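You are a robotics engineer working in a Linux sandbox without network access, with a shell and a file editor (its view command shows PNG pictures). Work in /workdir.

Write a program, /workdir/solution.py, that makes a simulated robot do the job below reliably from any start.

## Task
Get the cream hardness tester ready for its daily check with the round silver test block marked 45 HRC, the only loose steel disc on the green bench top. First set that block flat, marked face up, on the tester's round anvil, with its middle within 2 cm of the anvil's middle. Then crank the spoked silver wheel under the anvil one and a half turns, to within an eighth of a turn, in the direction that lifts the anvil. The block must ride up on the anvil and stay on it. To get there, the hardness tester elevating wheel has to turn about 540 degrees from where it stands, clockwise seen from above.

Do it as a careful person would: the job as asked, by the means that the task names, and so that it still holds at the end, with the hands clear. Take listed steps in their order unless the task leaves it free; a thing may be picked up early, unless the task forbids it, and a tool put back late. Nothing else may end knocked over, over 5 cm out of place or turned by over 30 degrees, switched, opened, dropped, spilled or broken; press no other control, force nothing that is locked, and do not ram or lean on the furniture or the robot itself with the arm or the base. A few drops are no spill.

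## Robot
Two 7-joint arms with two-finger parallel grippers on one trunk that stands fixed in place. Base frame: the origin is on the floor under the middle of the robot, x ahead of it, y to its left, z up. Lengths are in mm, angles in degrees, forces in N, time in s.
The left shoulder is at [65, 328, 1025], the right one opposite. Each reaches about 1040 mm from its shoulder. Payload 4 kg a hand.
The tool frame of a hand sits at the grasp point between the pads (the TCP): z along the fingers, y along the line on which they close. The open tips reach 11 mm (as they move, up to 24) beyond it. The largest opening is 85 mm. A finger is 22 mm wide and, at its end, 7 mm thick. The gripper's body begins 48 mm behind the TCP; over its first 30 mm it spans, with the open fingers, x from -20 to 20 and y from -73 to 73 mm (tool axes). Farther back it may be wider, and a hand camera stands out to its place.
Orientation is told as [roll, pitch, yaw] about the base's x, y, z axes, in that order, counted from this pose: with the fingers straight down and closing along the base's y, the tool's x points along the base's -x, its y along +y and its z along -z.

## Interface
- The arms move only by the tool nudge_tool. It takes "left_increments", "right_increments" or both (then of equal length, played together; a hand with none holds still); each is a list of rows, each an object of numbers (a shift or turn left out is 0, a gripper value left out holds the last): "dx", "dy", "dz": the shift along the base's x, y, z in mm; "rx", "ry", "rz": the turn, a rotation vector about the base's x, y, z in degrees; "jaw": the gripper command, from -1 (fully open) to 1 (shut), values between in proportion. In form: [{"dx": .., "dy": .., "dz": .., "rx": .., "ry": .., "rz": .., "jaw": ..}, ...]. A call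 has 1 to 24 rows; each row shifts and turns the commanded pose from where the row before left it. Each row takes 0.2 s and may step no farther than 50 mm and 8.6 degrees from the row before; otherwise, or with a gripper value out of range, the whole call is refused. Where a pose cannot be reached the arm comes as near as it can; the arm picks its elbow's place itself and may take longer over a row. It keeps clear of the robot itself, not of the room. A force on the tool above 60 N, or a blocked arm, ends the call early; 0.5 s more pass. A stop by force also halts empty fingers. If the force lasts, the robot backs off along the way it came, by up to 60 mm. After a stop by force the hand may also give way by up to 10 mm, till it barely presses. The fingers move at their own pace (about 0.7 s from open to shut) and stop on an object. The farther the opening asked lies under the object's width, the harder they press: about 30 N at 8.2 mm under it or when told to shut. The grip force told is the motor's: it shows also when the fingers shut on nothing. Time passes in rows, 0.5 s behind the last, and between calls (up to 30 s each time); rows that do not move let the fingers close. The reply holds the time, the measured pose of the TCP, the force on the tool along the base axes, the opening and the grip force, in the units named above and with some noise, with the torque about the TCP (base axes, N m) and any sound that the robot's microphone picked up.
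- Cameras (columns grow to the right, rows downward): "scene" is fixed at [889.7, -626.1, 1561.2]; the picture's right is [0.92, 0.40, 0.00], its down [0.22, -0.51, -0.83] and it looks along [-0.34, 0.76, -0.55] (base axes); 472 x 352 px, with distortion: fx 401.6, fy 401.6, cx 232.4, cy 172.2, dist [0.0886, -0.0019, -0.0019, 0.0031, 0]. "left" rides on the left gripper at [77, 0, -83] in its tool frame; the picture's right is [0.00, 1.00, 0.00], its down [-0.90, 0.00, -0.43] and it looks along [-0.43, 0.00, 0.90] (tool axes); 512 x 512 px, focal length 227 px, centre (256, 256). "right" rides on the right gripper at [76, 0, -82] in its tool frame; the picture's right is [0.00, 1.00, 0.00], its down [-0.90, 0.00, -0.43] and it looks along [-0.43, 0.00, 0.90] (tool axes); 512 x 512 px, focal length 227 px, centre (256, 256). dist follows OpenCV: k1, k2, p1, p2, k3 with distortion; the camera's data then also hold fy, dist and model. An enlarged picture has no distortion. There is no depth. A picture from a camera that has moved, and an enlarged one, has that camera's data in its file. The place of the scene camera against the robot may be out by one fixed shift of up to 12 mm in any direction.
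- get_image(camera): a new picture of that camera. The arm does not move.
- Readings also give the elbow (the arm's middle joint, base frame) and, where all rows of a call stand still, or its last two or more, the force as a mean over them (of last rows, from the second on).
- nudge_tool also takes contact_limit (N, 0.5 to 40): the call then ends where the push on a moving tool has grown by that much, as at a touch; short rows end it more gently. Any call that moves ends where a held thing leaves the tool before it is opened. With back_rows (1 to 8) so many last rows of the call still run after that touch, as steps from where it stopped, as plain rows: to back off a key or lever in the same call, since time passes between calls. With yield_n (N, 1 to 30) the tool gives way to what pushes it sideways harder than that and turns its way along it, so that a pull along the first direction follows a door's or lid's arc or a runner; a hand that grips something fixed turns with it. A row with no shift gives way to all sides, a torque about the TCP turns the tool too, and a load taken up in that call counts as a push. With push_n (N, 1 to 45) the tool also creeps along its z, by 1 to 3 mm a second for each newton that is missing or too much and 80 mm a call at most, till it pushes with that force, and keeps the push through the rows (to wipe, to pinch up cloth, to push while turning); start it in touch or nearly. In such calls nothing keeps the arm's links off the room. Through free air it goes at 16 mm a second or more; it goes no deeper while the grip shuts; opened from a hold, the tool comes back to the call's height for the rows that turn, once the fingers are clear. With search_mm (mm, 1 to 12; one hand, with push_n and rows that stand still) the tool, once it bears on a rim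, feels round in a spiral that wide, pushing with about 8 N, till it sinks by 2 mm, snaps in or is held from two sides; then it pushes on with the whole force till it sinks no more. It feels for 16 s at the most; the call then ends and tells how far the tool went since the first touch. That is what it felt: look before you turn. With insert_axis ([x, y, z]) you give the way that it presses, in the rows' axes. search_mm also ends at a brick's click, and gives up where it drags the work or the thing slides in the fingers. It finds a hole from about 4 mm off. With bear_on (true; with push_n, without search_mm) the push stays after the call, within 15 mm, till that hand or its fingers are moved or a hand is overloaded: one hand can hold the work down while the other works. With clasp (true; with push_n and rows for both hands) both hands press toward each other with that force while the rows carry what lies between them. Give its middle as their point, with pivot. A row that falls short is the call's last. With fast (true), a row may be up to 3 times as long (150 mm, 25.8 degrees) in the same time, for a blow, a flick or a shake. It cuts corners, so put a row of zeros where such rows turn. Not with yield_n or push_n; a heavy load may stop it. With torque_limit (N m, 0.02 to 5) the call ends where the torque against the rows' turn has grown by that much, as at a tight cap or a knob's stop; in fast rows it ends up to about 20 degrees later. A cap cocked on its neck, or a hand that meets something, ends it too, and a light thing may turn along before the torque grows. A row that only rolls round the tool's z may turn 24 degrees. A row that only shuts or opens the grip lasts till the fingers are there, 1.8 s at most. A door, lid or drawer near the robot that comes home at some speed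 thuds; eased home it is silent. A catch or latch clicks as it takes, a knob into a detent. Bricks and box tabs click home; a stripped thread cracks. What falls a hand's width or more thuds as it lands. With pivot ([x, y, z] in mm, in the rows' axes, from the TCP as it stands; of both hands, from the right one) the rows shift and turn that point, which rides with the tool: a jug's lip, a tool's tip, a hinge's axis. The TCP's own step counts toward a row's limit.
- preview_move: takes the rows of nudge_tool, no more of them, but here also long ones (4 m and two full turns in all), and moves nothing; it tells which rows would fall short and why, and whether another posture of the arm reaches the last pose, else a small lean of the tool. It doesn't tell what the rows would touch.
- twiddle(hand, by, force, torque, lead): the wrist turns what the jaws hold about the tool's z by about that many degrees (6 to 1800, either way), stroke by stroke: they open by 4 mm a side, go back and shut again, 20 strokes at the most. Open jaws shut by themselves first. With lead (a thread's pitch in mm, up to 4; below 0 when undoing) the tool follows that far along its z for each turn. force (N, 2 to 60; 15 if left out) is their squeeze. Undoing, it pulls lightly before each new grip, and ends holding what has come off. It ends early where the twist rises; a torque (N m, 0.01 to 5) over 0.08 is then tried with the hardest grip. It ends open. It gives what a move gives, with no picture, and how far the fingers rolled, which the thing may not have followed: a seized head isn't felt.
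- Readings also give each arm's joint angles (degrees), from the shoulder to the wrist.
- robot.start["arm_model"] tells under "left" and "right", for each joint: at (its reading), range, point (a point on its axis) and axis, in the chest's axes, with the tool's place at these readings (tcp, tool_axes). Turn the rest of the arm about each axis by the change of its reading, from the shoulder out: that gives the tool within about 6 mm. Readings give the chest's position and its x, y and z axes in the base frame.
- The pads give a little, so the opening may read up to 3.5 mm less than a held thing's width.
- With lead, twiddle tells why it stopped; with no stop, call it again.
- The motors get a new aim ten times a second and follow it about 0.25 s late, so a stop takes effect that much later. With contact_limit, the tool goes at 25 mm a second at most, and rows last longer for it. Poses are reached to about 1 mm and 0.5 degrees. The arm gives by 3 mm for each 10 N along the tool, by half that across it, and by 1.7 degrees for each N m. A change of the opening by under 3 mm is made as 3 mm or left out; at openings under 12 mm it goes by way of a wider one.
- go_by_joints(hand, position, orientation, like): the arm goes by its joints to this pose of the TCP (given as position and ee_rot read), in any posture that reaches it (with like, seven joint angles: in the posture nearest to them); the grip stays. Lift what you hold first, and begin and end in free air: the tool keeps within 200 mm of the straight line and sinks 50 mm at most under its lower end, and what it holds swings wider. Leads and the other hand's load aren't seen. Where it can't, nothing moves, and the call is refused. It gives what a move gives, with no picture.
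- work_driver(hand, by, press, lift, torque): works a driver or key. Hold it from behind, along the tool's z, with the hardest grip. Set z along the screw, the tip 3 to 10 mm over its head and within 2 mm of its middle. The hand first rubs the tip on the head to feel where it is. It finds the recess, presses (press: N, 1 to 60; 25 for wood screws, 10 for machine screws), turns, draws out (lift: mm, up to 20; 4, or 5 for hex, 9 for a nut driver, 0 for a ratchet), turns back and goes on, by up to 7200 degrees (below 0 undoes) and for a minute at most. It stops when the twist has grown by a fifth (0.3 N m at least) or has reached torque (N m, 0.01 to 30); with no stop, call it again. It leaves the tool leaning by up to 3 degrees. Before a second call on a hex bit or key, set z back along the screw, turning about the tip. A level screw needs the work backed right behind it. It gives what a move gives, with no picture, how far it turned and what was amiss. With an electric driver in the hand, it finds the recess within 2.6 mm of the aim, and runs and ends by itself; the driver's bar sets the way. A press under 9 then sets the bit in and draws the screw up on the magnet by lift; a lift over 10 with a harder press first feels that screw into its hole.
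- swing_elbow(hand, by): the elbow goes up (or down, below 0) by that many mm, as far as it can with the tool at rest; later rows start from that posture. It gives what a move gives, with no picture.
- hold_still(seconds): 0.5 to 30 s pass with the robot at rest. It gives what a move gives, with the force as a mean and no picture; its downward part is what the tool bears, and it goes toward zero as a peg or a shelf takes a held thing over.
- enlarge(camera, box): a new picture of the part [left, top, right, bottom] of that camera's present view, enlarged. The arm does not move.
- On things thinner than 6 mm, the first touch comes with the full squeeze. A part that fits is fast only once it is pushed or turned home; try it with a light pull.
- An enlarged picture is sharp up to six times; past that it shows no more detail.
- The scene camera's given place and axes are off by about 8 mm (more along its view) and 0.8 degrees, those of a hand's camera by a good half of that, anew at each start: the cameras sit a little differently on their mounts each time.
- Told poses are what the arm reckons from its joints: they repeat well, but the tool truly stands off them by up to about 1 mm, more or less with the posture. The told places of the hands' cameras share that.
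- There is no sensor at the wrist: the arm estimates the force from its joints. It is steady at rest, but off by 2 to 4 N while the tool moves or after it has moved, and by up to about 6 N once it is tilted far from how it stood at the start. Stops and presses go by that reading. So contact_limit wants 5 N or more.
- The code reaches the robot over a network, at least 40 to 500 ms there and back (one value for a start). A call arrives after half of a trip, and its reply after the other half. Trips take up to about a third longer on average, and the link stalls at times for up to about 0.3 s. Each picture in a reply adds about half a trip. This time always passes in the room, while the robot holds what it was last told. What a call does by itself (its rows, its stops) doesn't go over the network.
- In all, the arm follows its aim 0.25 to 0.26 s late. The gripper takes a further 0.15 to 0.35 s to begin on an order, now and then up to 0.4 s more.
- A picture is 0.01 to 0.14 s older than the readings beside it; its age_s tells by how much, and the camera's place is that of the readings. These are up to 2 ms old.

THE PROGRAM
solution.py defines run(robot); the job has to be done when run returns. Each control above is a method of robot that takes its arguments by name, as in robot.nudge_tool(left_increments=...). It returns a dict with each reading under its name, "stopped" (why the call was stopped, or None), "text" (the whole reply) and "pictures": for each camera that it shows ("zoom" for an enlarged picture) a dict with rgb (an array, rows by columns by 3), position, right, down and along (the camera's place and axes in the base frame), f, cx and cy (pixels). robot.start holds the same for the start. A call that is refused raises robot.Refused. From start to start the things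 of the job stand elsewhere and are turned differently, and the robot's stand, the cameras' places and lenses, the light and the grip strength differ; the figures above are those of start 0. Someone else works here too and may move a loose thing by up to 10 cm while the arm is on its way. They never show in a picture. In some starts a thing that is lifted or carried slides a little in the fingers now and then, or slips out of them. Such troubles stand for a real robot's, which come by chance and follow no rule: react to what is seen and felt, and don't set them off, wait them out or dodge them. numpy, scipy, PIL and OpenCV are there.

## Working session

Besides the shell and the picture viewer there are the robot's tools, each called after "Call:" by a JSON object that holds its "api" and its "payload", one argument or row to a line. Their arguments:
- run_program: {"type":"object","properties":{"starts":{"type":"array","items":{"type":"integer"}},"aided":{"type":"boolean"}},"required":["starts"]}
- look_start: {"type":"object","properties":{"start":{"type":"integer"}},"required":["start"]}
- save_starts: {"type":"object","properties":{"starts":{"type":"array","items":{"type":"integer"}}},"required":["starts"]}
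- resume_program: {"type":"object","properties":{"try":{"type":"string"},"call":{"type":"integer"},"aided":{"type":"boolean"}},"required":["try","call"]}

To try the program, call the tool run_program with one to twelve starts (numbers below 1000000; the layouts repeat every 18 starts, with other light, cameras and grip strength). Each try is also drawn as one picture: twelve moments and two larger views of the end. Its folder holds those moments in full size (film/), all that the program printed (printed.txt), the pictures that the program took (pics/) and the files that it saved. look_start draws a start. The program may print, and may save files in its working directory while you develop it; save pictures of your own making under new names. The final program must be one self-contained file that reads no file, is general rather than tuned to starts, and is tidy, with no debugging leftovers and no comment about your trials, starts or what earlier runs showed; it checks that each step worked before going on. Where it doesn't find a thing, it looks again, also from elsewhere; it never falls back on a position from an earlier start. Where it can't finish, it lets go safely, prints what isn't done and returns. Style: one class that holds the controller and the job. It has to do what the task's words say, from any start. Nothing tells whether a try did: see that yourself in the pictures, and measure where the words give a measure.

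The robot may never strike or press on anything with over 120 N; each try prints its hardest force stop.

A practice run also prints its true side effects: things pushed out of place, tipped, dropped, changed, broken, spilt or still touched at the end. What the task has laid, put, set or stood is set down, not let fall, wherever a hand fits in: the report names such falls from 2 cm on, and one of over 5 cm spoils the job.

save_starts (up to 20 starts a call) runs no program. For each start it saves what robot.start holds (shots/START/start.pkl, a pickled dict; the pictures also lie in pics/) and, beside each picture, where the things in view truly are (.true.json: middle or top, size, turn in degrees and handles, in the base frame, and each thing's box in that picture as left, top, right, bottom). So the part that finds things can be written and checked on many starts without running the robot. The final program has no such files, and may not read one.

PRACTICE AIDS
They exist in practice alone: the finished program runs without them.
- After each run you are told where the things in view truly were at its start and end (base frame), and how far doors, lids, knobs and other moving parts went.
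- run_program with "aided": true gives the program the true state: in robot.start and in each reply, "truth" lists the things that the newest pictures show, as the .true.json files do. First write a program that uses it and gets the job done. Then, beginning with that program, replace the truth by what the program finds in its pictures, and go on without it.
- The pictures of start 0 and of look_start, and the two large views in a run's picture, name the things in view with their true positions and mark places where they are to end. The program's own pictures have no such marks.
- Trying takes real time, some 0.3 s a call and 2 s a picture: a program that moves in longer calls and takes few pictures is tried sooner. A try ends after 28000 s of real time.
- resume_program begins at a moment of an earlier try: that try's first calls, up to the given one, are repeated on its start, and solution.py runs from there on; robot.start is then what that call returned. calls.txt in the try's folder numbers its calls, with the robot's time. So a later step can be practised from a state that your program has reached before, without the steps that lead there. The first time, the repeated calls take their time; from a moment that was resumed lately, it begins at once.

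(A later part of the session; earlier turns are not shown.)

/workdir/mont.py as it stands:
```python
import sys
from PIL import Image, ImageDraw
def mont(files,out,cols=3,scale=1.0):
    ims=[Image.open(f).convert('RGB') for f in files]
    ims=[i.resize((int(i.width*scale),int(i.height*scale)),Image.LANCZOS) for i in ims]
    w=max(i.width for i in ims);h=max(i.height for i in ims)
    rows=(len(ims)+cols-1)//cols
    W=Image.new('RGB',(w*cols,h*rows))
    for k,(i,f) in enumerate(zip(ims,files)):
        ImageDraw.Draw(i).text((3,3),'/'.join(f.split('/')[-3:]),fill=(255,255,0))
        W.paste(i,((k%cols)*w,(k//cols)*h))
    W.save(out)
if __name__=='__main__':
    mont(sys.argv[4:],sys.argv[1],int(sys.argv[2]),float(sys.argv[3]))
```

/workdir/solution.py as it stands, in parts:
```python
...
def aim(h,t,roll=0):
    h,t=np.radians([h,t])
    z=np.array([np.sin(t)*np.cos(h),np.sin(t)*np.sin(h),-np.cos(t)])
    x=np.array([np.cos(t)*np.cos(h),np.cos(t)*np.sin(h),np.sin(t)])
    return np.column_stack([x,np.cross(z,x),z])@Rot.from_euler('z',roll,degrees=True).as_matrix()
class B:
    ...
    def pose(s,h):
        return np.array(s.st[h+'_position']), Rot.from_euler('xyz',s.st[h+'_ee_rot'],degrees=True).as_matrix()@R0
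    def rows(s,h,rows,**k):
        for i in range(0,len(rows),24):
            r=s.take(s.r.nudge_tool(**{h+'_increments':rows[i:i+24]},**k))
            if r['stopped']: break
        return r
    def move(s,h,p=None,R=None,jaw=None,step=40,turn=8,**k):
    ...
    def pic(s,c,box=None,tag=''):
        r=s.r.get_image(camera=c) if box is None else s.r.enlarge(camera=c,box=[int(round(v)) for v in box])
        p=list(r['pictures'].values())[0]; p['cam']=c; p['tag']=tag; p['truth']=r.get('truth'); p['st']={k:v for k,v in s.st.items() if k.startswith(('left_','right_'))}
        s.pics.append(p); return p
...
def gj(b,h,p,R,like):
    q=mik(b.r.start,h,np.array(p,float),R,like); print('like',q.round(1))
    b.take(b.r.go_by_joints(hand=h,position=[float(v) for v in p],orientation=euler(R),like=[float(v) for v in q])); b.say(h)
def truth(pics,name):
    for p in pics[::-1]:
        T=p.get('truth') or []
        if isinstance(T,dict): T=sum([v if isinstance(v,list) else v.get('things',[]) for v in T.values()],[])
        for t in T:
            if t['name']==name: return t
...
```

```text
near 71.0 [696.0, 150.0, 868.0] -144.0 0 tcp [621.0, 150.2, 891.7] 85.3 [0.4, -2.3, 0.2] [-0.2, 68.1, 179.2]
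held 75.7 [696.0, 150.0, 868.0] -144.0 0 tcp [696.2, 150.1, 872.2] 55.6 [0.6, -2.6, -0.1] [-0.2, 68.1, 179.2]
low 78.8 [696.0, 149.0, 898.0] -159.0 0 tcp [696.6, 148.7, 902.2] 55.6 [2.0, -3.2, -5.0] [0.3, 68.1, 165.0]
STOPPED stopped in row 9 (left hand): the held thing left the tool; the commanded pose is now the measured one
LOST 81.9 [694.0, 150.0, 868.0] -163.0 0 tcp [696.6, 149.7, 1067.6] 2.0 [0.3, -3.0, 1.5] [0.3, 67.9, 165.6]
find 83.9 [694.0, 150.0, 868.0] -163.0 0 tcp [619.1, 170.0, 1068.0] 85.3 [3.5, -3.6, 1.9] [0.2, 67.9, 165.5]
pre 86.0 [694.0, 150.0, 868.0] -163.0 0 tcp [584.0, 151.8, 971.6] 85.3 [2.9, -3.3, 2.3] [0.2, 68.2, 179.2]
near 87.8 [687.0, 222.0, 868.0] -163.0 0 tcp [619.2, 150.8, 891.4] 85.3 [2.1, -2.1, 1.7] [0.0, 68.0, 179.4]
held 92.6 [703.0, 222.0, 868.0] 177.0 0 tcp [687.6, 222.7, 872.8] 54.7 [1.6, -1.4, 1.2] [-0.2, 67.7, 179.0]
low 96.6 [712.0, 145.0, 897.0] 163.0 0 tcp [696.6, 149.2, 901.4] 54.7 [1.7, -1.7, -5.5] [0.2, 67.6, 165.3]
high 100.5 [712.0, 145.0, 1148.0] 163.0 1 tcp [696.6, 148.5, 1153.1] 54.7 [1.8, -3.4, -6.4] [0.3, 68.2, 165.2]
edge 104.0 [852.0, 108.0, 1140.0] 163.0 0 tcp [836.7, 112.3, 1144.3] 54.7 [1.4, -3.4, -5.2] [0.3, 67.9, 165.3]
STOPPED stopped in row 14 (left hand): the force on the tool changed by as much as was asked; the commanded pose now lies on the row's line, as far along as the tool got
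108.0 left [836.5, 112.1, 1137.9] [0.3, 68.5, 165.2] F [0.0, -4.0, -2.1] T [0.21, 0.34, 0.74] gap 54.5 43.0 J [15.2, 33.2, -1.0, 80.3, -29.3, -2.3, 29.3] E [284.0, 275.0, 1376.9]
in 111.3 [896.0, 95.0, 1131.0] 165.0 0 tcp [880.4, 99.3, 1141.0] 54.5 [2.4, -2.9, -7.7] [0.0, 68.0, 165.1]
STOPPED stopped in row 13 (left hand): the force on the tool changed by as much as was asked; the commanded pose now lies on the row's line, as far along as the tool got
115.7 left [880.4, 99.4, 1138.2] [0.1, 68.3, 165.2] F [0.8, -5.0, 0.3] T [0.29, 0.57, 0.63] gap 54.5 42.9 J [19.3, 39.1, 6.4, 69.3, -30.5, 3.9, 26.9] E [313.1, 247.0, 1351.0]
placed 121.5 [895.0, 96.0, 1128.0] 165.0 0 tcp [696.7, 148.8, 1132.5] 85.3 [2.8, -4.1, 1.0] [0.2, 68.4, 165.3]

start 9: the program ran to its end; ended at 62 s after 36 calls; force stops 0; side effects: none; picture: runs/006_start9/film.png
truly, at the start (base frame, mm): test block middle [754.0, -184.0, 868.0], turned -100.0 degrees; hardness tester anvil top [930.0, 100.0, 1110.0], turned -90.0 degrees; hardness tester elevating wheel middle [924.0, 100.0, 991.0], turned to -0.0 degrees (shut 0.0, open 720.0)
truly, at the end (base frame, mm): test block middle [930.0, 99.0, 1128.0], turned -93.0 degrees; hardness tester anvil top [930.0, 100.0, 1110.0], turned -90.0 degrees; hardness tester elevating wheel middle [924.0, 100.0, 991.0], turned to -0.0 degrees (shut 0.0, open 720.0); hardness tester anvil middle [930.0, 100.0, 1076.0], slid to -0.0 (shut 0.0, open 14.0); hardness tester indenter middle [930.0, 100.0, 1199.0], slid to -0.0 (shut 0.0, open 4.0); hardness tester load lever middle [997.0, 0.0, 1406.0], turned to -0.0 degrees (shut 0.0, open 70.0)
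truly, parts that move: hardness tester elevating wheel turns from 0 (shut) to 720 (open) degrees: -0 at the start, -0 to -0 on the way, -0 at the end; hardness tester indenter slides from 0 (shut) to 4 (open) mm: -0 at the start, -0 to -0 on the way, -0 at the end; hardness tester anvil slides from 0 (shut) to 14 (open) mm: -0 at the start, -0 to -0 on the way, -0 at the end; hardness tester load lever turns from 0 (shut) to 70 (open) degrees: -0 at the start, -0 to -0 on the way, -0 at the end; testing bench blocks drawer slides from 0 (shut) to 360 (open) mm: 0 at the start, 0 to 0 on the way, 0 at the end; testing bench anvils drawer slides from 0 (shut) to 360 (open) mm: 0 at the start, 0 to 0 on the way, 0 at the end
, 19.6] E [137.2, -673.1, 1255.9]
like [  41.6   -6.4   -3.9  112.7 -119.8  -35.   105. ]
15.4 left [499.9, 100.7, 1200.3] [0.3, 60.0, 170.1] F [-0.1, 1.6, 1.1] T [0.1, 0.2, -0.13] gap 85.3 0.0 J [37.1, -6.5, -7.6, 112.6, -120.9, -34.2, 106.0] E [25.0, 363.9, 1443.0]
18.0 left [713.7, -26.1, 1129.6] [-0.5, 81.9, -150.2] F [-0.2, 1.8, -1.1] T [0.29, -0.02, -0.19] gap 85.3 0.2 J [52.0, 54.6, -1.7, 53.1, -94.5, -81.6, 73.2] E [276.0, 63.1, 1268.0]
21.4 left [759.6, 99.9, 1171.0] [-75.1, 0.1, 89.9] F [1.0, 3.1, -0.2] T [0.04, 0.03, -0.4] gap 85.3 0.1 J [35.0, 26.2, 7.8, 92.8, -69.5, -27.6, 145.6] E [215.8, 227.1, 1402.0]
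24.4 left [714.0, 224.7, 1130.1] [1.4, 81.9, 151.4] F [-0.8, 3.2, -1.9] T [0.02, -0.28, -0.27] gap 85.3 0.0 J [-52.9, 55.7, -81.4, 110.7, -5.4, -22.0, 60.0] E [259.0, 611.0, 1266.9]
find 24.4 [754.0, -184.0, 868.0] -100.0 0 tcp [714.0, 224.7, 1130.1] 85.3 [-0.8, 3.2, -1.9] [1.4, 81.9, 151.4]
pre 27.4 [754.0, -184.0, 868.0] -100.0 0 tcp [651.9, -143.3, 970.7] 85.3 [-0.4, 3.0, -1.8] [-1.0, 68.1, 157.2]
near 29.4 [754.0, -184.0, 868.0] -100.0 0 tcp [684.1, -156.6, 892.7] 85.3 [-0.4, 2.5, -0.5] [0.3, 67.8, 158.8]
held 34.0 [754.0, -184.0, 868.0] -100.0 0 tcp [754.6, -184.0, 871.7] 54.3 [-0.9, 3.0, -0.6] [0.9, 68.2, 159.1]
low 39.6 [746.0, 148.0, 899.0] -93.0 1 tcp [746.3, 148.0, 903.6] 54.3 [-0.8, 1.5, -8.5] [-0.4, 67.7, 164.7]
high 43.0 [746.0, 149.0, 1148.0] -93.0 0 tcp [747.0, 149.9, 1152.1] 54.3 [-0.7, 2.7, -9.0] [0.5, 68.0, 165.6]
edge 46.0 [885.0, 112.0, 1141.0] -93.0 1 tcp [886.1, 112.6, 1144.4] 54.3 [-0.1, 1.1, -9.1] [-0.5, 68.1, 164.2]
STOPPED stopped in row 18 (left hand): the force on the tool changed by as much as was asked; the commanded pose now lies on the row's line, as far along as the tool got
50.2 left [885.4, 112.0, 1132.3] [0.0, 68.0, 164.8] F [-1.1, 2.1, -4.4] T [0.0, -0.22, -0.06] gap 54.3 24.6 J [-5.3, 46.1, -41.8, 68.0, -87.3, -19.8, 111.1] E [359.2, 365.1, 1318.9]
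in 53.0 [930.0, 99.0, 1133.0] -93.0 0 tcp [930.4, 99.7, 1136.2] 54.3 [-1.7, 1.8, -8.3] [0.4, 68.1, 165.6]
STOPPED stopped in row 14 (left hand): the force on the tool changed by as much as was asked; the commanded pose now lies on the row's line, as far along as the tool got
56.6 left [930.0, 99.5, 1131.8] [0.7, 68.0, 165.8] F [-0.4, 1.5, -3.0] T [0.04, -0.11, -0.01] gap 54.3 24.7 J [-2.5, 53.6, -46.2, 54.5, -96.9, -24.0, 127.7] E [395.0, 352.0, 1278.1]
placed 62.2 [930.0, 99.0, 1128.0] -93.0 0 tcp [745.9, 148.4, 1132.4] 84.8 [0.7, 3.1, -1.5] [0.1, 67.8, 164.9]

start 10: the program ran to its end; ended at 61 s after 36 calls; force stops 0; side effects: none; picture: runs/006_start10/film.png
truly, at the start (base frame, mm): test block middle [750.0, -108.0, 868.0], turned -160.0 degrees; hardness tester anvil top [880.0, 150.0, 1110.0], turned -90.0 degrees; hardness tester elevating wheel middle [874.0, 150.0, 991.0], turned to -0.0 degrees (shut 0.0, open 720.0)
truly, at the end (base frame, mm): test block middle [878.0, 151.0, 1128.0], turned -157.0 degrees; hardness tester anvil top [880.0, 150.0, 1110.0], turned -90.0 degrees; hardness tester elevating wheel middle [874.0, 150.0, 991.0], turned to -0.0 degrees (shut 0.0, open 720.0); hardness tester anvil middle [880.0, 150.0, 1076.0], slid to -0.0 (shut 0.0, open 14.0); hardness tester indenter middle [880.0, 150.0, 1199.0], slid to -0.0 (shut 0.0, open 4.0); hardness tester load lever middle [947.0, 50.0, 1406.0], turned to -0.0 degrees (shut 0.0, open 70.0)
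truly, parts that move: hardness tester elevating wheel turns from 0 (shut) to 720 (open) degrees: -0 at the start, -0 to -0 on the way, -0 at the end; hardness tester indenter slides from 0 (shut) to 4 (open) mm: -0 at the start, -0 to -0 on the way, -0 at the end; hardness tester anvil slides from 0 (shut) to 14 (open) mm: -0 at the start, -0 to -0 on the way, -0 at the end; hardness tester load lever turns from 0 (shut) to 70 (open) degrees: -0 at the start, -0 to -0 on the way, -0 at the end; testing bench blocks drawer slides from 0 (shut) to 360 (open) mm: 0 at the start, 0 to 0 on the way, 0 at the end; testing bench anvils drawer slides from 0 (shut) to 360 (open) mm: 0 at the start, 0 to 0 on the way, 0 at the end
.2, 19.6] E [138.2, -673.0, 1256.0]
like [  41.5   -6.4   -3.9  112.7 -119.7  -35.   104.9]
15.7 left [500.0, 100.0, 1200.0] [0.1, 60.0, 170.3] F [-0.5, 1.1, 1.0] T [-0.05, 0.05, -0.21] gap 85.1 0.0 J [40.0, -6.3, -5.4, 112.6, -119.9, -35.0, 104.8] E [27.8, 364.0, 1443.0]
18.1 left [663.4, 24.1, 1129.5] [0.6, 81.9, -149.6] F [-0.4, 1.9, -0.4] T [0.15, 0.04, -0.49] gap 85.1 0.1 J [52.0, 44.4, -2.9, 74.7, -92.4, -81.7, 61.6] E [245.8, 101.0, 1325.0]
21.4 left [709.6, 150.5, 1169.4] [-75.0, -0.3, 89.8] F [0.1, 2.3, -0.2] T [0.03, -0.15, -0.55] gap 85.1 0.2 J [34.4, 18.2, 9.8, 105.7, -57.3, -27.8, 134.3] E [172.8, 259.0, 1423.9]
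24.7 left [664.3, 276.4, 1130.8] [1.6, 81.8, 151.9] F [-0.5, 1.8, 0.7] T [0.14, -0.01, -0.38] gap 85.1 0.1 J [-65.3, 53.3, -83.7, 117.7, 8.0, -19.1, 46.5] E [188.9, 637.1, 1281.9]
find 24.7 [750.0, -108.0, 868.0] -160.0 0 tcp [664.3, 276.4, 1130.8] 85.1 [-0.5, 1.8, 0.7] [1.6, 81.8, 151.9]
pre 28.2 [750.0, -108.0, 868.0] -160.0 0 tcp [646.2, -73.3, 972.9] 85.1 [-0.7, 1.1, 0.8] [0.7, 68.1, 162.8]
near 30.2 [750.0, -108.0, 868.0] -160.0 0 tcp [677.5, -87.0, 890.4] 85.1 [-0.1, 2.3, 0.4] [-0.4, 68.2, 162.3]
held 33.9 [750.0, -108.0, 868.0] -159.0 0 tcp [750.2, -108.1, 872.1] 55.7 [-0.3, 1.5, 0.4] [0.0, 67.9, 162.5]
low 39.2 [696.0, 199.0, 899.0] -157.0 0 tcp [696.1, 198.8, 903.3] 55.7 [-1.2, 0.8, -6.8] [-0.4, 68.1, 164.8]
high 42.4 [695.0, 199.0, 1148.0] -157.0 0 tcp [695.7, 199.3, 1151.7] 55.7 [0.3, 1.7, -6.5] [-0.5, 68.1, 164.7]
edge 45.2 [837.0, 162.0, 1139.0] -157.0 0 tcp [837.1, 161.3, 1143.7] 55.7 [-0.2, 2.8, -6.5] [0.4, 67.7, 165.0]
STOPPED stopped in row 16 (left hand): the force on the tool changed by as much as was asked; the commanded pose now lies on the row's line, as far along as the tool got
49.1 left [837.1, 161.4, 1132.3] [0.2, 67.8, 164.8] F [-1.4, 2.9, -2.2] T [0.05, 0.06, -0.47] gap 55.7 26.4 J [-3.6, 34.4, -23.5, 82.1, -63.5, -6.2, 75.2] E [295.1, 351.1, 1373.0]
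in 52.4 [880.0, 151.0, 1133.0] -157.0 0 tcp [879.8, 149.8, 1137.1] 55.7 [-0.2, 0.9, -6.6] [0.2, 68.3, 165.2]
STOPPED stopped in row 14 (left hand): the force on the tool changed by as much as was asked; the commanded pose now lies on the row's line, as far along as the tool got
56.0 left [878.6, 150.8, 1132.3] [0.1, 68.1, 165.1] F [0.9, 1.0, -1.0] T [0.03, 0.02, -0.43] gap 55.7 26.4 J [10.5, 37.6, -0.6, 73.1, -70.7, 3.8, 72.4] E [313.0, 287.9, 1357.8]
placed 61.2 [878.0, 151.0, 1128.0] -157.0 0 tcp [696.3, 199.0, 1131.9] 85.1 [-0.6, 2.3, 0.2] [0.0, 68.3, 165.2]

start 11: the program ran to its end; ended at 70 s after 36 calls; force stops 0; side effects: none; picture: runs/006_start11/film.png
truly, at the start (base frame, mm): test block middle [706.0, -204.0, 868.0], turned 40.0 degrees; hardness tester anvil top [880.0, 100.0, 1110.0], turned -90.0 degrees; hardness tester elevating wheel middle [874.0, 100.0, 991.0], turned to -0.0 degrees (shut 0.0, open 720.0)
truly, at the end (base frame, mm): test block middle [881.0, 99.0, 1128.0], turned 49.0 degrees; hardness tester anvil top [880.0, 100.0, 1110.0], turned -90.0 degrees; hardness tester elevating wheel middle [874.0, 100.0, 991.0], turned to -0.0 degrees (shut 0.0, open 720.0); hardness tester anvil middle [880.0, 100.0, 1076.0], slid to -0.0 (shut 0.0, open 14.0); hardness tester indenter middle [880.0, 100.0, 1199.0], slid to -0.0 (shut 0.0, open 4.0)
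truly, parts that move: hardness tester elevating wheel turns from 0 (shut) to 720 (open) degrees: -0 at the start, -0 to -0 on the way, -0 at the end; hardness tester indenter slides from 0 (shut) to 4 (open) mm: -0 at the start, -0 to -0 on the way, -0 at the end; hardness tester anvil slides from 0 (shut) to 14 (open) mm: -0 at the start, -0 to -0 on the way, -0 at the end; testing bench blocks drawer slides from 0 (shut) to 360 (open) mm: 0 at the start, 0 to 0 on the way, 0 at the end; testing bench anvils drawer slides from 0 (shut) to 360 (open) mm: 0 at the start, 0 to 0 on the way, 0 at the end
 37.2, 67.9, 19.4] E [137.0, -674.0, 1255.0]
like [  41.6   -6.4   -3.9  112.7 -119.7  -35.   104.9]
16.8 left [500.2, 99.9, 1199.8] [-0.3, 60.3, 169.6] F [-1.7, -1.1, 1.0] T [0.27, 0.1, 0.29] gap 85.3 0.0 J [39.8, -6.4, -5.4, 112.9, -119.3, -34.6, 104.6] E [26.9, 365.0, 1443.2]
20.1 left [663.0, -24.7, 1130.7] [0.8, 81.6, -149.0] F [-4.8, -1.8, 0.8] T [0.1, 0.35, 0.05] gap 85.3 0.0 J [54.9, 49.8, -3.1, 62.9, -94.4, -85.0, 67.7] E [249.2, 70.0, 1296.1]
23.9 left [709.4, 100.6, 1170.4] [-75.2, 0.3, 89.8] F [-4.3, -0.8, 0.8] T [0.1, 0.11, 0.3] gap 85.3 0.0 J [36.9, 21.1, 5.4, 101.3, -67.2, -32.6, 142.1] E [184.9, 243.0, 1416.9]
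27.4 left [663.2, 224.8, 1129.2] [0.0, 82.0, 149.6] F [-3.2, -1.2, 1.0] T [0.21, 0.21, 0.76] gap 85.3 0.0 J [-57.9, 50.9, -82.0, 119.6, 1.6, -25.9, 49.6] E [222.0, 609.0, 1294.9]
find 27.4 [706.0, -204.0, 868.0] 40.0 0 tcp [663.2, 224.8, 1129.2] 85.3 [-3.2, -1.2, 1.0] [0.0, 82.0, 149.6]
pre 31.7 [706.0, -204.0, 868.0] 40.0 0 tcp [607.5, -157.4, 972.0] 85.3 [-2.2, -2.2, 0.6] [-0.1, 67.6, 155.2]
near 34.2 [706.0, -204.0, 868.0] 40.0 0 tcp [637.7, -173.4, 891.8] 85.3 [-3.9, -1.6, -1.2] [-0.1, 68.3, 155.4]
held 38.5 [706.0, -205.0, 868.0] 40.0 0 tcp [706.1, -204.1, 871.9] 55.6 [-2.5, -1.0, 0.0] [-0.2, 67.9, 155.1]
low 44.7 [696.0, 148.0, 897.0] 49.0 0 tcp [695.9, 148.5, 901.1] 55.6 [-3.6, -1.6, -6.3] [0.5, 68.0, 165.3]
high 49.1 [696.0, 149.0, 1148.0] 49.0 0 tcp [696.0, 149.8, 1152.1] 55.6 [-4.1, -1.4, -7.4] [0.4, 68.0, 165.3]
edge 52.5 [837.0, 111.0, 1141.0] 49.0 0 tcp [836.8, 111.4, 1144.6] 55.6 [-3.7, -1.9, -6.0] [0.4, 68.0, 165.2]
STOPPED stopped in row 18 (left hand): the force on the tool changed by as much as was asked; the commanded pose now lies on the row's line, as far along as the tool got
57.3 left [836.7, 111.3, 1131.8] [-0.1, 67.9, 164.8] F [-1.8, -2.1, -1.0] T [0.24, 0.11, 0.5] gap 55.6 26.1 J [-3.5, 38.2, -34.7, 79.5, -75.2, -17.0, 90.6] E [316.8, 351.8, 1358.1]
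in 60.9 [880.0, 100.0, 1132.0] 49.0 0 tcp [880.7, 100.8, 1134.8] 55.6 [-4.1, -0.7, -6.8] [-0.2, 67.9, 164.7]
STOPPED stopped in row 11 (left hand): the force on the tool changed by as much as was asked; the commanded pose now lies on the row's line, as far along as the tool got
64.6 left [880.7, 99.9, 1131.8] [-0.1, 67.9, 164.8] F [-5.0, -0.6, -1.8] T [0.13, 0.2, 0.47] gap 55.6 25.3 J [-0.7, 44.0, -34.1, 68.4, -90.7, -17.3, 109.0] E [348.9, 340.1, 1330.0]
placed 69.9 [881.0, 99.0, 1128.0] 49.0 0 tcp [696.0, 148.9, 1131.9] 85.3 [-2.7, -1.4, 0.4] [0.1, 68.2, 165.1]
```

```bash
cd /workdir; for n in 1 3 4 5 8; do echo "== $n"; grep -E '^(held|low|high|edge|LOST|STOPPED.*left the tool)' runs/006_start$n/printed.txt | sed 's/(left hand).*//' | cut -c1-110; done; tail -n +12 runs/006_start4/calls.txt | head -20 | tr '\n' ';'
```

```text
== 1
held 36.3 [750.0, -108.0, 868.0] -140.0 0 tcp [734.6, -104.4, 872.5] 54.9 [1.3, -1.0, 5.9] [0.4, 67.8, 167.0]
STOPPED stopped in row 6 
LOST 40.7 [745.0, -67.0, 868.0] -144.0 0 tcp [722.9, -8.0, 902.6] 7.3 [3.1, 0.6, 2.3] [0.0, 68.3, 166.0]
held 51.5 [745.0, -67.0, 868.0] -144.0 0 tcp [744.4, -67.0, 871.4] 54.2 [2.2, 2.1, 3.7] [0.0, 68.1, 164.7]
STOPPED stopped in row 11 
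LOST 57.7 [722.0, 84.0, 868.0] -141.0 0 tcp [707.8, 139.0, 902.7] 0.0 [3.7, 1.2, 1.6] [-0.3, 68.0, 165.0]
held 67.6 [722.0, 85.0, 868.0] -141.0 0 tcp [722.7, 84.6, 873.8] 55.3 [2.8, 1.3, 4.7] [-0.5, 68.0, 174.3]
low 71.3 [695.0, 199.0, 897.0] -150.0 0 tcp [695.9, 198.7, 902.1] 55.3 [2.5, 0.6, -2.5] [0.5, 67.8, 165.2]
high 75.1 [696.0, 199.0, 1147.0] -150.0 0 tcp [696.1, 198.3, 1152.4] 55.3 [2.4, 2.3, -4.1] [-0.2, 68.2, 164.6]
edge 78.6 [836.0, 162.0, 1137.0] -150.0 0 tcp [836.9, 161.4, 1142.5] 55.3 [2.2, 1.4, -3.8] [0.2, 67.9, 165.5]
== 3
held 32.9 [744.0, -118.0, 868.0] 137.0 0 tcp [743.6, -117.8, 872.3] 54.4 [1.5, 2.9, 2.3] [0.4, 67.6, 162.1]
STOPPED stopped in row 3 
LOST 35.4 [745.0, -117.0, 868.0] 138.0 0 tcp [744.9, -117.8, 905.4] 0.0 [3.0, 2.6, 1.0] [-0.3, 68.7, 161.4]
held 43.1 [745.0, -116.0, 868.0] 138.0 0 tcp [745.6, -116.9, 872.4] 54.4 [2.5, 4.2, 1.1] [-0.1, 67.7, 161.8]
STOPPED stopped in row 15 
LOST 48.4 [708.0, 123.0, 868.0] 140.0 0 tcp [700.4, 175.1, 902.2] 0.0 [2.5, 3.3, 2.0] [1.2, 68.3, 165.5]
held 56.6 [708.0, 123.0, 868.0] 140.0 0 tcp [708.2, 123.2, 871.6] 55.6 [2.5, 2.1, 0.9] [0.1, 67.9, 177.3]
STOPPED stopped in row 4 
LOST 59.8 [698.0, 184.0, 868.0] 136.0 0 tcp [696.9, 198.5, 904.5] 44.4 [2.9, 3.0, 2.5] [-0.4, 68.4, 164.9]
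held 68.3 [686.0, 186.0, 868.0] 150.0 0 tcp [684.7, 185.8, 872.6] 55.3 [1.9, 0.9, 0.3] [-0.2, 67.9, -178.1]
STOPPED stopped in row 3 
LOST 70.8 [685.0, 185.0, 868.0] 156.0 0 tcp [697.8, 198.4, 904.7] 44.9 [2.6, 2.8, 1.6] [0.1, 68.5, 165.6]
== 4
held 39.4 [748.0, -169.0, 868.0] 43.0 0 tcp [747.8, -168.8, 873.3] 55.7 [2.9, 0.5, 4.8] [-0.4, 68.0, 158.3]
STOPPED stopped in row 5 
LOST 43.6 [744.0, -122.0, 868.0] 43.0 0 tcp [730.8, -88.1, 904.8] 0.0 [3.3, -1.8, 1.9] [0.2, 68.2, 161.2]
held 54.1 [744.0, -122.0, 868.0] 43.0 0 tcp [744.0, -122.1, 872.3] 55.7 [1.1, 0.9, 3.4] [-0.2, 68.1, 161.4]
STOPPED stopped in row 3 
LOST 56.5 [744.0, -122.0, 868.0] 41.0 0 tcp [744.0, -121.0, 903.7] 45.1 [3.2, -0.6, 5.2] [0.0, 67.9, 161.2]
held 68.1 [723.0, -123.0, 868.0] 33.0 0 tcp [722.9, -122.6, 872.5] 54.3 [2.4, 0.3, 1.8] [-0.7, 68.3, 159.8]
STOPPED stopped in row 3 
LOST 71.1 [723.0, -124.0, 868.0] 33.0 0 tcp [723.1, -122.1, 904.7] 0.0 [1.3, -1.0, 2.3] [0.2, 68.2, 160.9]
held 82.1 [723.0, -124.0, 868.0] 33.0 0 tcp [722.9, -123.7, 872.9] 54.3 [3.0, -0.1, 3.3] [-0.3, 68.0, 160.2]
STOPPED stopped in row 6 
LOST 87.0 [725.0, -80.0, 868.0] 34.0 0 tcp [710.5, -15.4, 903.4] 0.0 [1.2, -3.2, 0.5] [-0.5, 68.1, 162.3]
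== 5
held 37.1 [734.0, -201.0, 868.0] 144.0 0 tcp [734.2, -200.9, 871.6] 55.6 [-0.7, -0.1, 1.4] [1.0, 68.1, 157.3]
STOPPED stopped in row 4 
LOST 39.8 [733.0, -196.0, 868.0] 150.0 0 tcp [731.9, -203.6, 905.1] 0.0 [-0.1, -2.5, 0.4] [-0.5, 68.1, 156.1]
held 49.0 [733.0, -196.0, 868.0] 150.0 0 tcp [733.5, -196.3, 873.0] 55.2 [0.2, -2.9, -0.1] [-0.3, 68.0, 156.7]
STOPPED stopped in row 5 
LOST 52.3 [724.0, -169.0, 868.0] 160.0 0 tcp [724.5, -113.8, 902.9] 0.0 [0.2, -2.0, 0.5] [0.7, 68.0, 159.5]
held 61.7 [724.0, -169.0, 868.0] 160.0 0 tcp [723.2, -169.3, 872.3] 54.8 [0.6, -2.3, -0.5] [0.7, 68.2, 158.4]
STOPPED stopped in row 5 
LOST 65.4 [723.0, -133.0, 868.0] 159.0 0 tcp [716.2, -90.3, 905.0] 0.0 [1.8, -2.3, -1.9] [1.3, 68.3, 160.6]
held 74.4 [723.0, -132.0, 868.0] 160.0 0 tcp [723.3, -132.6, 872.2] 54.4 [-1.0, -1.5, -0.6] [0.4, 68.5, 160.3]
low 79.9 [695.0, 150.0, 898.0] 165.0 1 tcp [695.8, 149.9, 902.6] 54.4 [1.1, -2.0, -5.4] [-0.3, 67.8, 164.9]
high 83.5 [697.0, 149.0, 1149.0] 165.0 1 tcp [697.8, 148.3, 1153.1] 54.4 [1.2, -2.9, -6.6] [-0.4, 67.7, 164.8]
edge 87.0 [835.0, 112.0, 1141.0] 165.0 0 tcp [835.7, 111.4, 1145.3] 54.4 [1.0, -3.4, -8.0] [0.3, 68.4, 165.0]
== 8
held 39.0 [735.0, -78.0, 868.0] -148.0 0 tcp [735.3, -78.2, 872.4] 54.7 [2.4, -0.7, 2.1] [0.3, 68.2, 164.0]
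STOPPED stopped in row 12 
LOST 46.0 [693.0, 135.0, 868.0] -139.0 0 tcp [696.3, 149.9, 905.2] 0.0 [2.4, -3.7, 2.0] [-0.6, 68.0, 164.7]
held 57.0 [693.0, 135.0, 868.0] -139.0 0 tcp [693.5, 135.3, 873.0] 55.6 [0.9, -3.5, 2.2] [0.4, 67.8, 178.5]
low 60.3 [696.0, 149.0, 898.0] -152.0 0 tcp [696.1, 148.4, 902.6] 55.6 [1.9, -2.9, -6.0] [0.1, 67.8, 165.4]
STOPPED stopped in row 13 
LOST 64.7 [696.0, 150.0, 868.0] -144.0 0 tcp [696.7, 150.4, 1152.7] 29.3 [1.4, -2.3, -0.5] [-0.6, 68.3, 164.5]
held 75.7 [696.0, 150.0, 868.0] -144.0 0 tcp [696.2, 150.1, 872.2] 55.6 [0.6, -2.6, -0.1] [-0.2, 68.1, 179.2]
low 78.8 [696.0, 149.0, 898.0] -159.0 0 tcp [696.6, 148.7, 902.2] 55.6 [2.0, -3.2, -5.0] [0.3, 68.1, 165.0]
STOPPED stopped in row 9 
LOST 81.9 [694.0, 150.0, 868.0] -163.0 0 tcp [696.6, 149.7, 1067.6] 2.0 [0.3, -3.0, 1.5] [0.3, 67.9, 165.6]
held 92.6 [703.0, 222.0, 868.0] 177.0 0 tcp [687.6, 222.7, 872.8] 54.7 [1.6, -1.4, 1.2] [-0.2, 67.7, 179.0]
low 96.6 [712.0, 145.0, 897.0] 163.0 0 tcp [696.6, 149.2, 901.4] 54.7 [1.7, -1.7, -5.5] [0.2, 67.6, 165.3]
high 100.5 [712.0, 145.0, 1148.0] 163.0 1 tcp [696.6, 148.5, 1153.1] 54.7 [1.8, -3.4, -6.4] [0.3, 68.2, 165.2]
edge 104.0 [852.0, 108.0, 1140.0] 163.0 0 tcp [836.7, 112.3, 1144.3] 54.7 [1.4, -3.4, -5.2] [0.3, 67.9, 165.3]
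12 29.8 s get_image;13 32.6 s nudge_tool;14 33.0 s get_image;15 34.6 s nudge_tool;16 34.9 s enlarge;17 37.2 s nudge_tool;18 39.4 s nudge_tool;19 39.7 s enlarge;20 41.5 s nudge_tool;21 43.6 s nudge_tool;22 44.0 s get_image;23 45.6 s nudge_tool;24 46.0 s get_image;25 47.4 s nudge_tool;26 47.8 s get_image;27 49.4 s nudge_tool;28 49.8 s enlarge;29 52.0 s nudge_tool;30 54.1 s nudge_tool;31 54.5 s enlarge;
```

```bash
cd /workdir; python3 mont.py view/m.png 4 0.75 $(ls runs/006_start2/pics/*.png | tail -n +4 | head -16)
```

```text
(no output)
```

View /workdir/view/m.png

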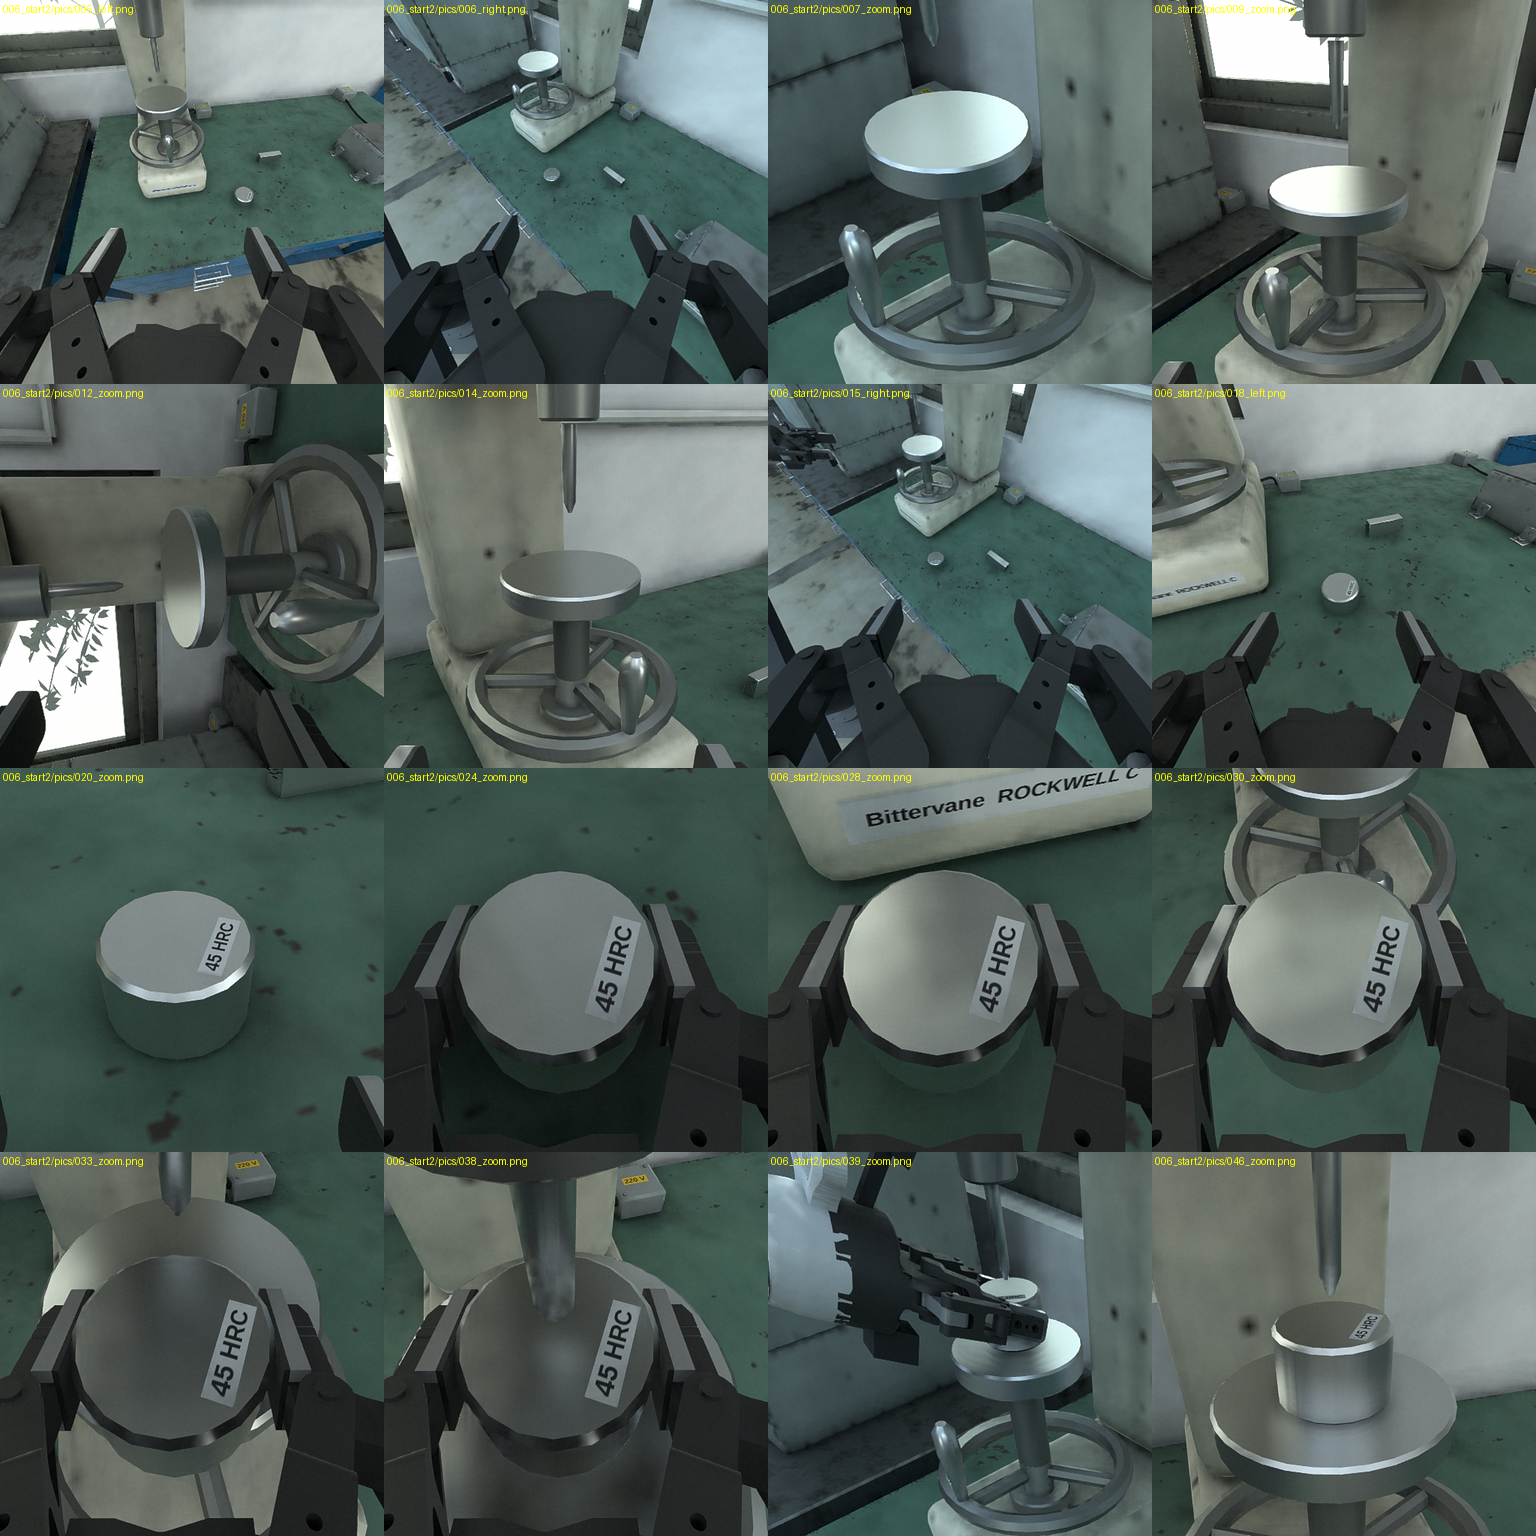

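```bash
cd /workdir; cp solution.py exp1.py; cat lib.txt > solution.py; cat >> solution.py <<'EOF'
def run(robot):
    b=B(robot); b.say=lambda h:None; L='right'
    def blk(tag):
        b.pics=[]; b.pic('scene'); b.pic(L); t=truth(b.pics,'test block'); print(tag,'%.0f'%b.st['time'],(np.array(t['centre'])-b.st[L+'_position']).round(),t['tilt'],b.st[L+'_finger_gap']); return np.array(t['centre'])
    R=aim(20,25,180)
    gj(b,L,[600,-200,1050],R,[-10,30,0,90,0,40,170])
    for k in range(4):
        K=blk('find')
        b.move(L,K+[0,0,100],R,jaw=-1); K=blk('pre')
        b.move(L,K+[0,0,5],R,step=20); b.rows(L,[{'jaw':1}])
        for P in [K+[0,0,35],[680,-150,905],[680,-150,1000],[700,-100,905]]:
            r=b.move(L,P,R,step=20)
            if r['stopped']: break
        else:
            blk('carried'); b.move(L,[700,-100,874],R,step=10)
        b.rows(L,[{'jaw':-1}]); b.move(L,b.pose(L)[0]+[0,0,80],R)
EOF
```

```text
(no output)
```

Call:
{"api": "run_program", "payload": {
  "starts": [4,5],
  "aided": true
}}

```text
start 4: the program ran to its end; ended at 83 s after 62 calls; force stops 0; side effects: none; picture: runs/007_start4/film.png
truly, at the start (base frame, mm): test block middle [747.0, -170.0, 868.0], turned 42.0 degrees; hardness tester anvil top [880.0, 50.0, 1110.0], turned -90.0 degrees; hardness tester elevating wheel middle [874.0, 50.0, 991.0], turned to -0.0 degrees (shut 0.0, open 720.0)
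truly, at the end (base frame, mm): test block middle [701.0, -100.0, 868.0], turned 45.0 degrees; hardness tester anvil top [880.0, 50.0, 1110.0], turned -90.0 degrees; hardness tester elevating wheel middle [874.0, 50.0, 991.0], turned to -0.0 degrees (shut 0.0, open 720.0); hardness tester anvil middle [880.0, 50.0, 1076.0], slid to -0.0 (shut 0.0, open 14.0); testing bench blocks drawer middle [744.0, -30.0, 667.0], slid to 0.0 (shut 0.0, open 360.0); hardness tester indenter middle [880.0, 50.0, 1199.0], slid to -0.0 (shut 0.0, open 4.0); ground die middle [870.0, -412.0, 868.0], turned -90.0 degrees
truly, parts that move: hardness tester elevating wheel turns from 0 (shut) to 720 (open) degrees: -0 at the start, -0 to -0 on the way, -0 at the end; hardness tester anvil slides from 0 (shut) to 14 (open) mm: -0 at the start, -0 to -0 on the way, -0 at the end; hardness tester indenter slides from 0 (shut) to 4 (open) mm: -0 at the start, -0 to -0 on the way, -0 at the end; testing bench blocks drawer slides from 0 (shut) to 360 (open) mm: 0 at the start, 0 to 0 on the way, 0 at the end; testing bench anvils drawer slides from 0 (shut) to 360 (open) mm: 0 at the start, 0 to 0 on the way, 0 at the end
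like [-14.2  21.4 -36.3  89.3  15.2  48.7 175. ]
find 4 [ 147.   30. -182.] 0 85.1
pre 7 [  -1.   -1. -100.] 0 85.1
STOPPED stopped in row 4 (right hand): the held thing left the tool; the commanded pose is now the measured one
find 22 [  -6.  -14. -164.] 0 85.1
pre 24 [  -0.   -0. -100.] 0 85.1
carried 36 [-0. -0. -6.] 1 54.3
find 42 [  0.   0. -86.] 0 85.1
pre 44 [  -0.    0. -100.] 0 85.1
carried 56 [-0. -0. -5.] 0 54.3
find 63 [  2.   1. -86.] 0 85.1
pre 66 [   0.   -0. -100.] 0 85.1
carried 78 [-1.  0. -7.] 0 54.3

start 5: the program ran to its end; ended at 69 s after 58 calls; force stops 0; side effects: none; picture: runs/007_start5/film.png
truly, at the start (base frame, mm): test block middle [734.0, -201.0, 868.0], turned 143.0 degrees; hardness tester anvil top [880.0, 100.0, 1110.0], turned -90.0 degrees; hardness tester elevating wheel middle [874.0, 100.0, 991.0], turned to -0.0 degrees (shut 0.0, open 720.0)
truly, at the end (base frame, mm): test block middle [700.0, -97.0, 868.0], turned 155.0 degrees; hardness tester anvil top [880.0, 100.0, 1110.0], turned -90.0 degrees; hardness tester elevating wheel middle [874.0, 100.0, 991.0], turned to -0.0 degrees (shut 0.0, open 720.0); ground die middle [870.0, -239.0, 868.0], turned -90.0 degrees; hardness tester anvil middle [880.0, 100.0, 1076.0], slid to -0.0 (shut 0.0, open 14.0); test block middle [669.0, -135.0, 649.0], turned -96.0 degrees; testing bench blocks drawer middle [744.0, 20.0, 667.0], slid to 0.0 (shut 0.0, open 360.0); hardness tester indenter middle [880.0, 100.0, 1199.0], slid to -0.0 (shut 0.0, open 4.0)
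truly, parts that move: hardness tester elevating wheel turns from 0 (shut) to 720 (open) degrees: -0 at the start, -0 to -0 on the way, -0 at the end; hardness tester anvil slides from 0 (shut) to 14 (open) mm: -0 at the start, -0 to -0 on the way, -0 at the end; hardness tester indenter slides from 0 (shut) to 4 (open) mm: -0 at the start, -0 to -0 on the way, -0 at the end; testing bench blocks drawer slides from 0 (shut) to 360 (open) mm: 0 at the start, 0 to 0 on the way, 0 at the end; testing bench anvils drawer slides from 0 (shut) to 360 (open) mm: 0 at the start, 0 to 0 on the way, 0 at the end
like [-14.2  21.4 -36.3  89.3  15.2  48.6 175. ]
find 4 [ 134.   -1. -182.] 0 85.2
pre 6 [ -1.  -0. -99.] 0 85.2
STOPPED stopped in row 6 (right hand): the held thing left the tool; the commanded pose is now the measured one
find 21 [  -9.  -13. -124.] 0 85.2
pre 22 [   1.    0. -100.] 0 85.2
carried 33 [ 0.  1. -6.] 0 54.4
find 37 [  0.   2. -85.] 0 85.2
pre 40 [ -0.  -0. -99.] 0 85.2
STOPPED stopped in row 4 (right hand): the held thing left the tool; the commanded pose is now the measured one
find 52 [  11.    1. -189.] 0 85.2
pre 54 [  -1.   -0. -100.] 0 85.2
carried 64 [ 0.  2. -5.] 0 55.6
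```

```bash
cd /workdir; cat lib.txt > solution.py; cat >> solution.py <<'EOF'
def run(robot):
    b=B(robot); b.say=lambda h:None; L='left'; log=open('log.txt','w')
    import builtins
    global print
    print=lambda *a: builtins.print(*a,file=log,flush=True)
    def blk():
        T=[t for t in b.st['truth'] if t['name']=='test block' and t['centre'][2]>800]; return np.array(T[0]['centre']),T[0]['tilt']
    b.move('right',[330,-400,1270],None)
    gj(b,L,[600,50,1000],aim(-20,68),[25,30,0,110,0,-30,0]); b.pic(L); b.pic('scene')
    for k in range(15):
        name,t,fwd,dz=[('flat',68,0,4),('deep',68,9,4),('steep',20,0,4),('t50',50,0,4),('shallow',68,-7,4)][k%5]
        R=aim(-20,t); fw=np.array([.94,-.342,0])
        b.move(L,blk()[0]+[0,0,70],R,jaw=-1)
        for _ in range(3):
            K=blk()[0]; b.move(L,K+[0,0,50]+fw*fwd,R)
            if np.abs(K-blk()[0]).max()<2: break
        b.move(L,K+[0,0,dz]+fw*fwd,R,step=20); b.rows(L,[{'jaw':1}]); t0=b.st['time']; out=[]
        for P in [K+[0,0,35],[680,-50,905],[680,50,905],[680,50,1000],[680,-50,950],[680,0,905]]:
            r=b.move(L,P,R,step=20)
            out.append(str((blk()[0]-b.st[L+'_position']).round().astype(int).tolist()).replace(' ',''))
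            if r['stopped']: break
        else:
            b.rows(L,[{'dz':-4}]*12,contact_limit=8)
        print('RES',name,'LOST' if r['stopped'] else 'ok','%.1f'%(b.st['time']-t0),' '.join(out),blk()[1])
        b.rows(L,[{'jaw':-1}]); b.move(L,b.pose(L)[0]+[0,0,50],R)
EOF
```

```text
(no output)
```

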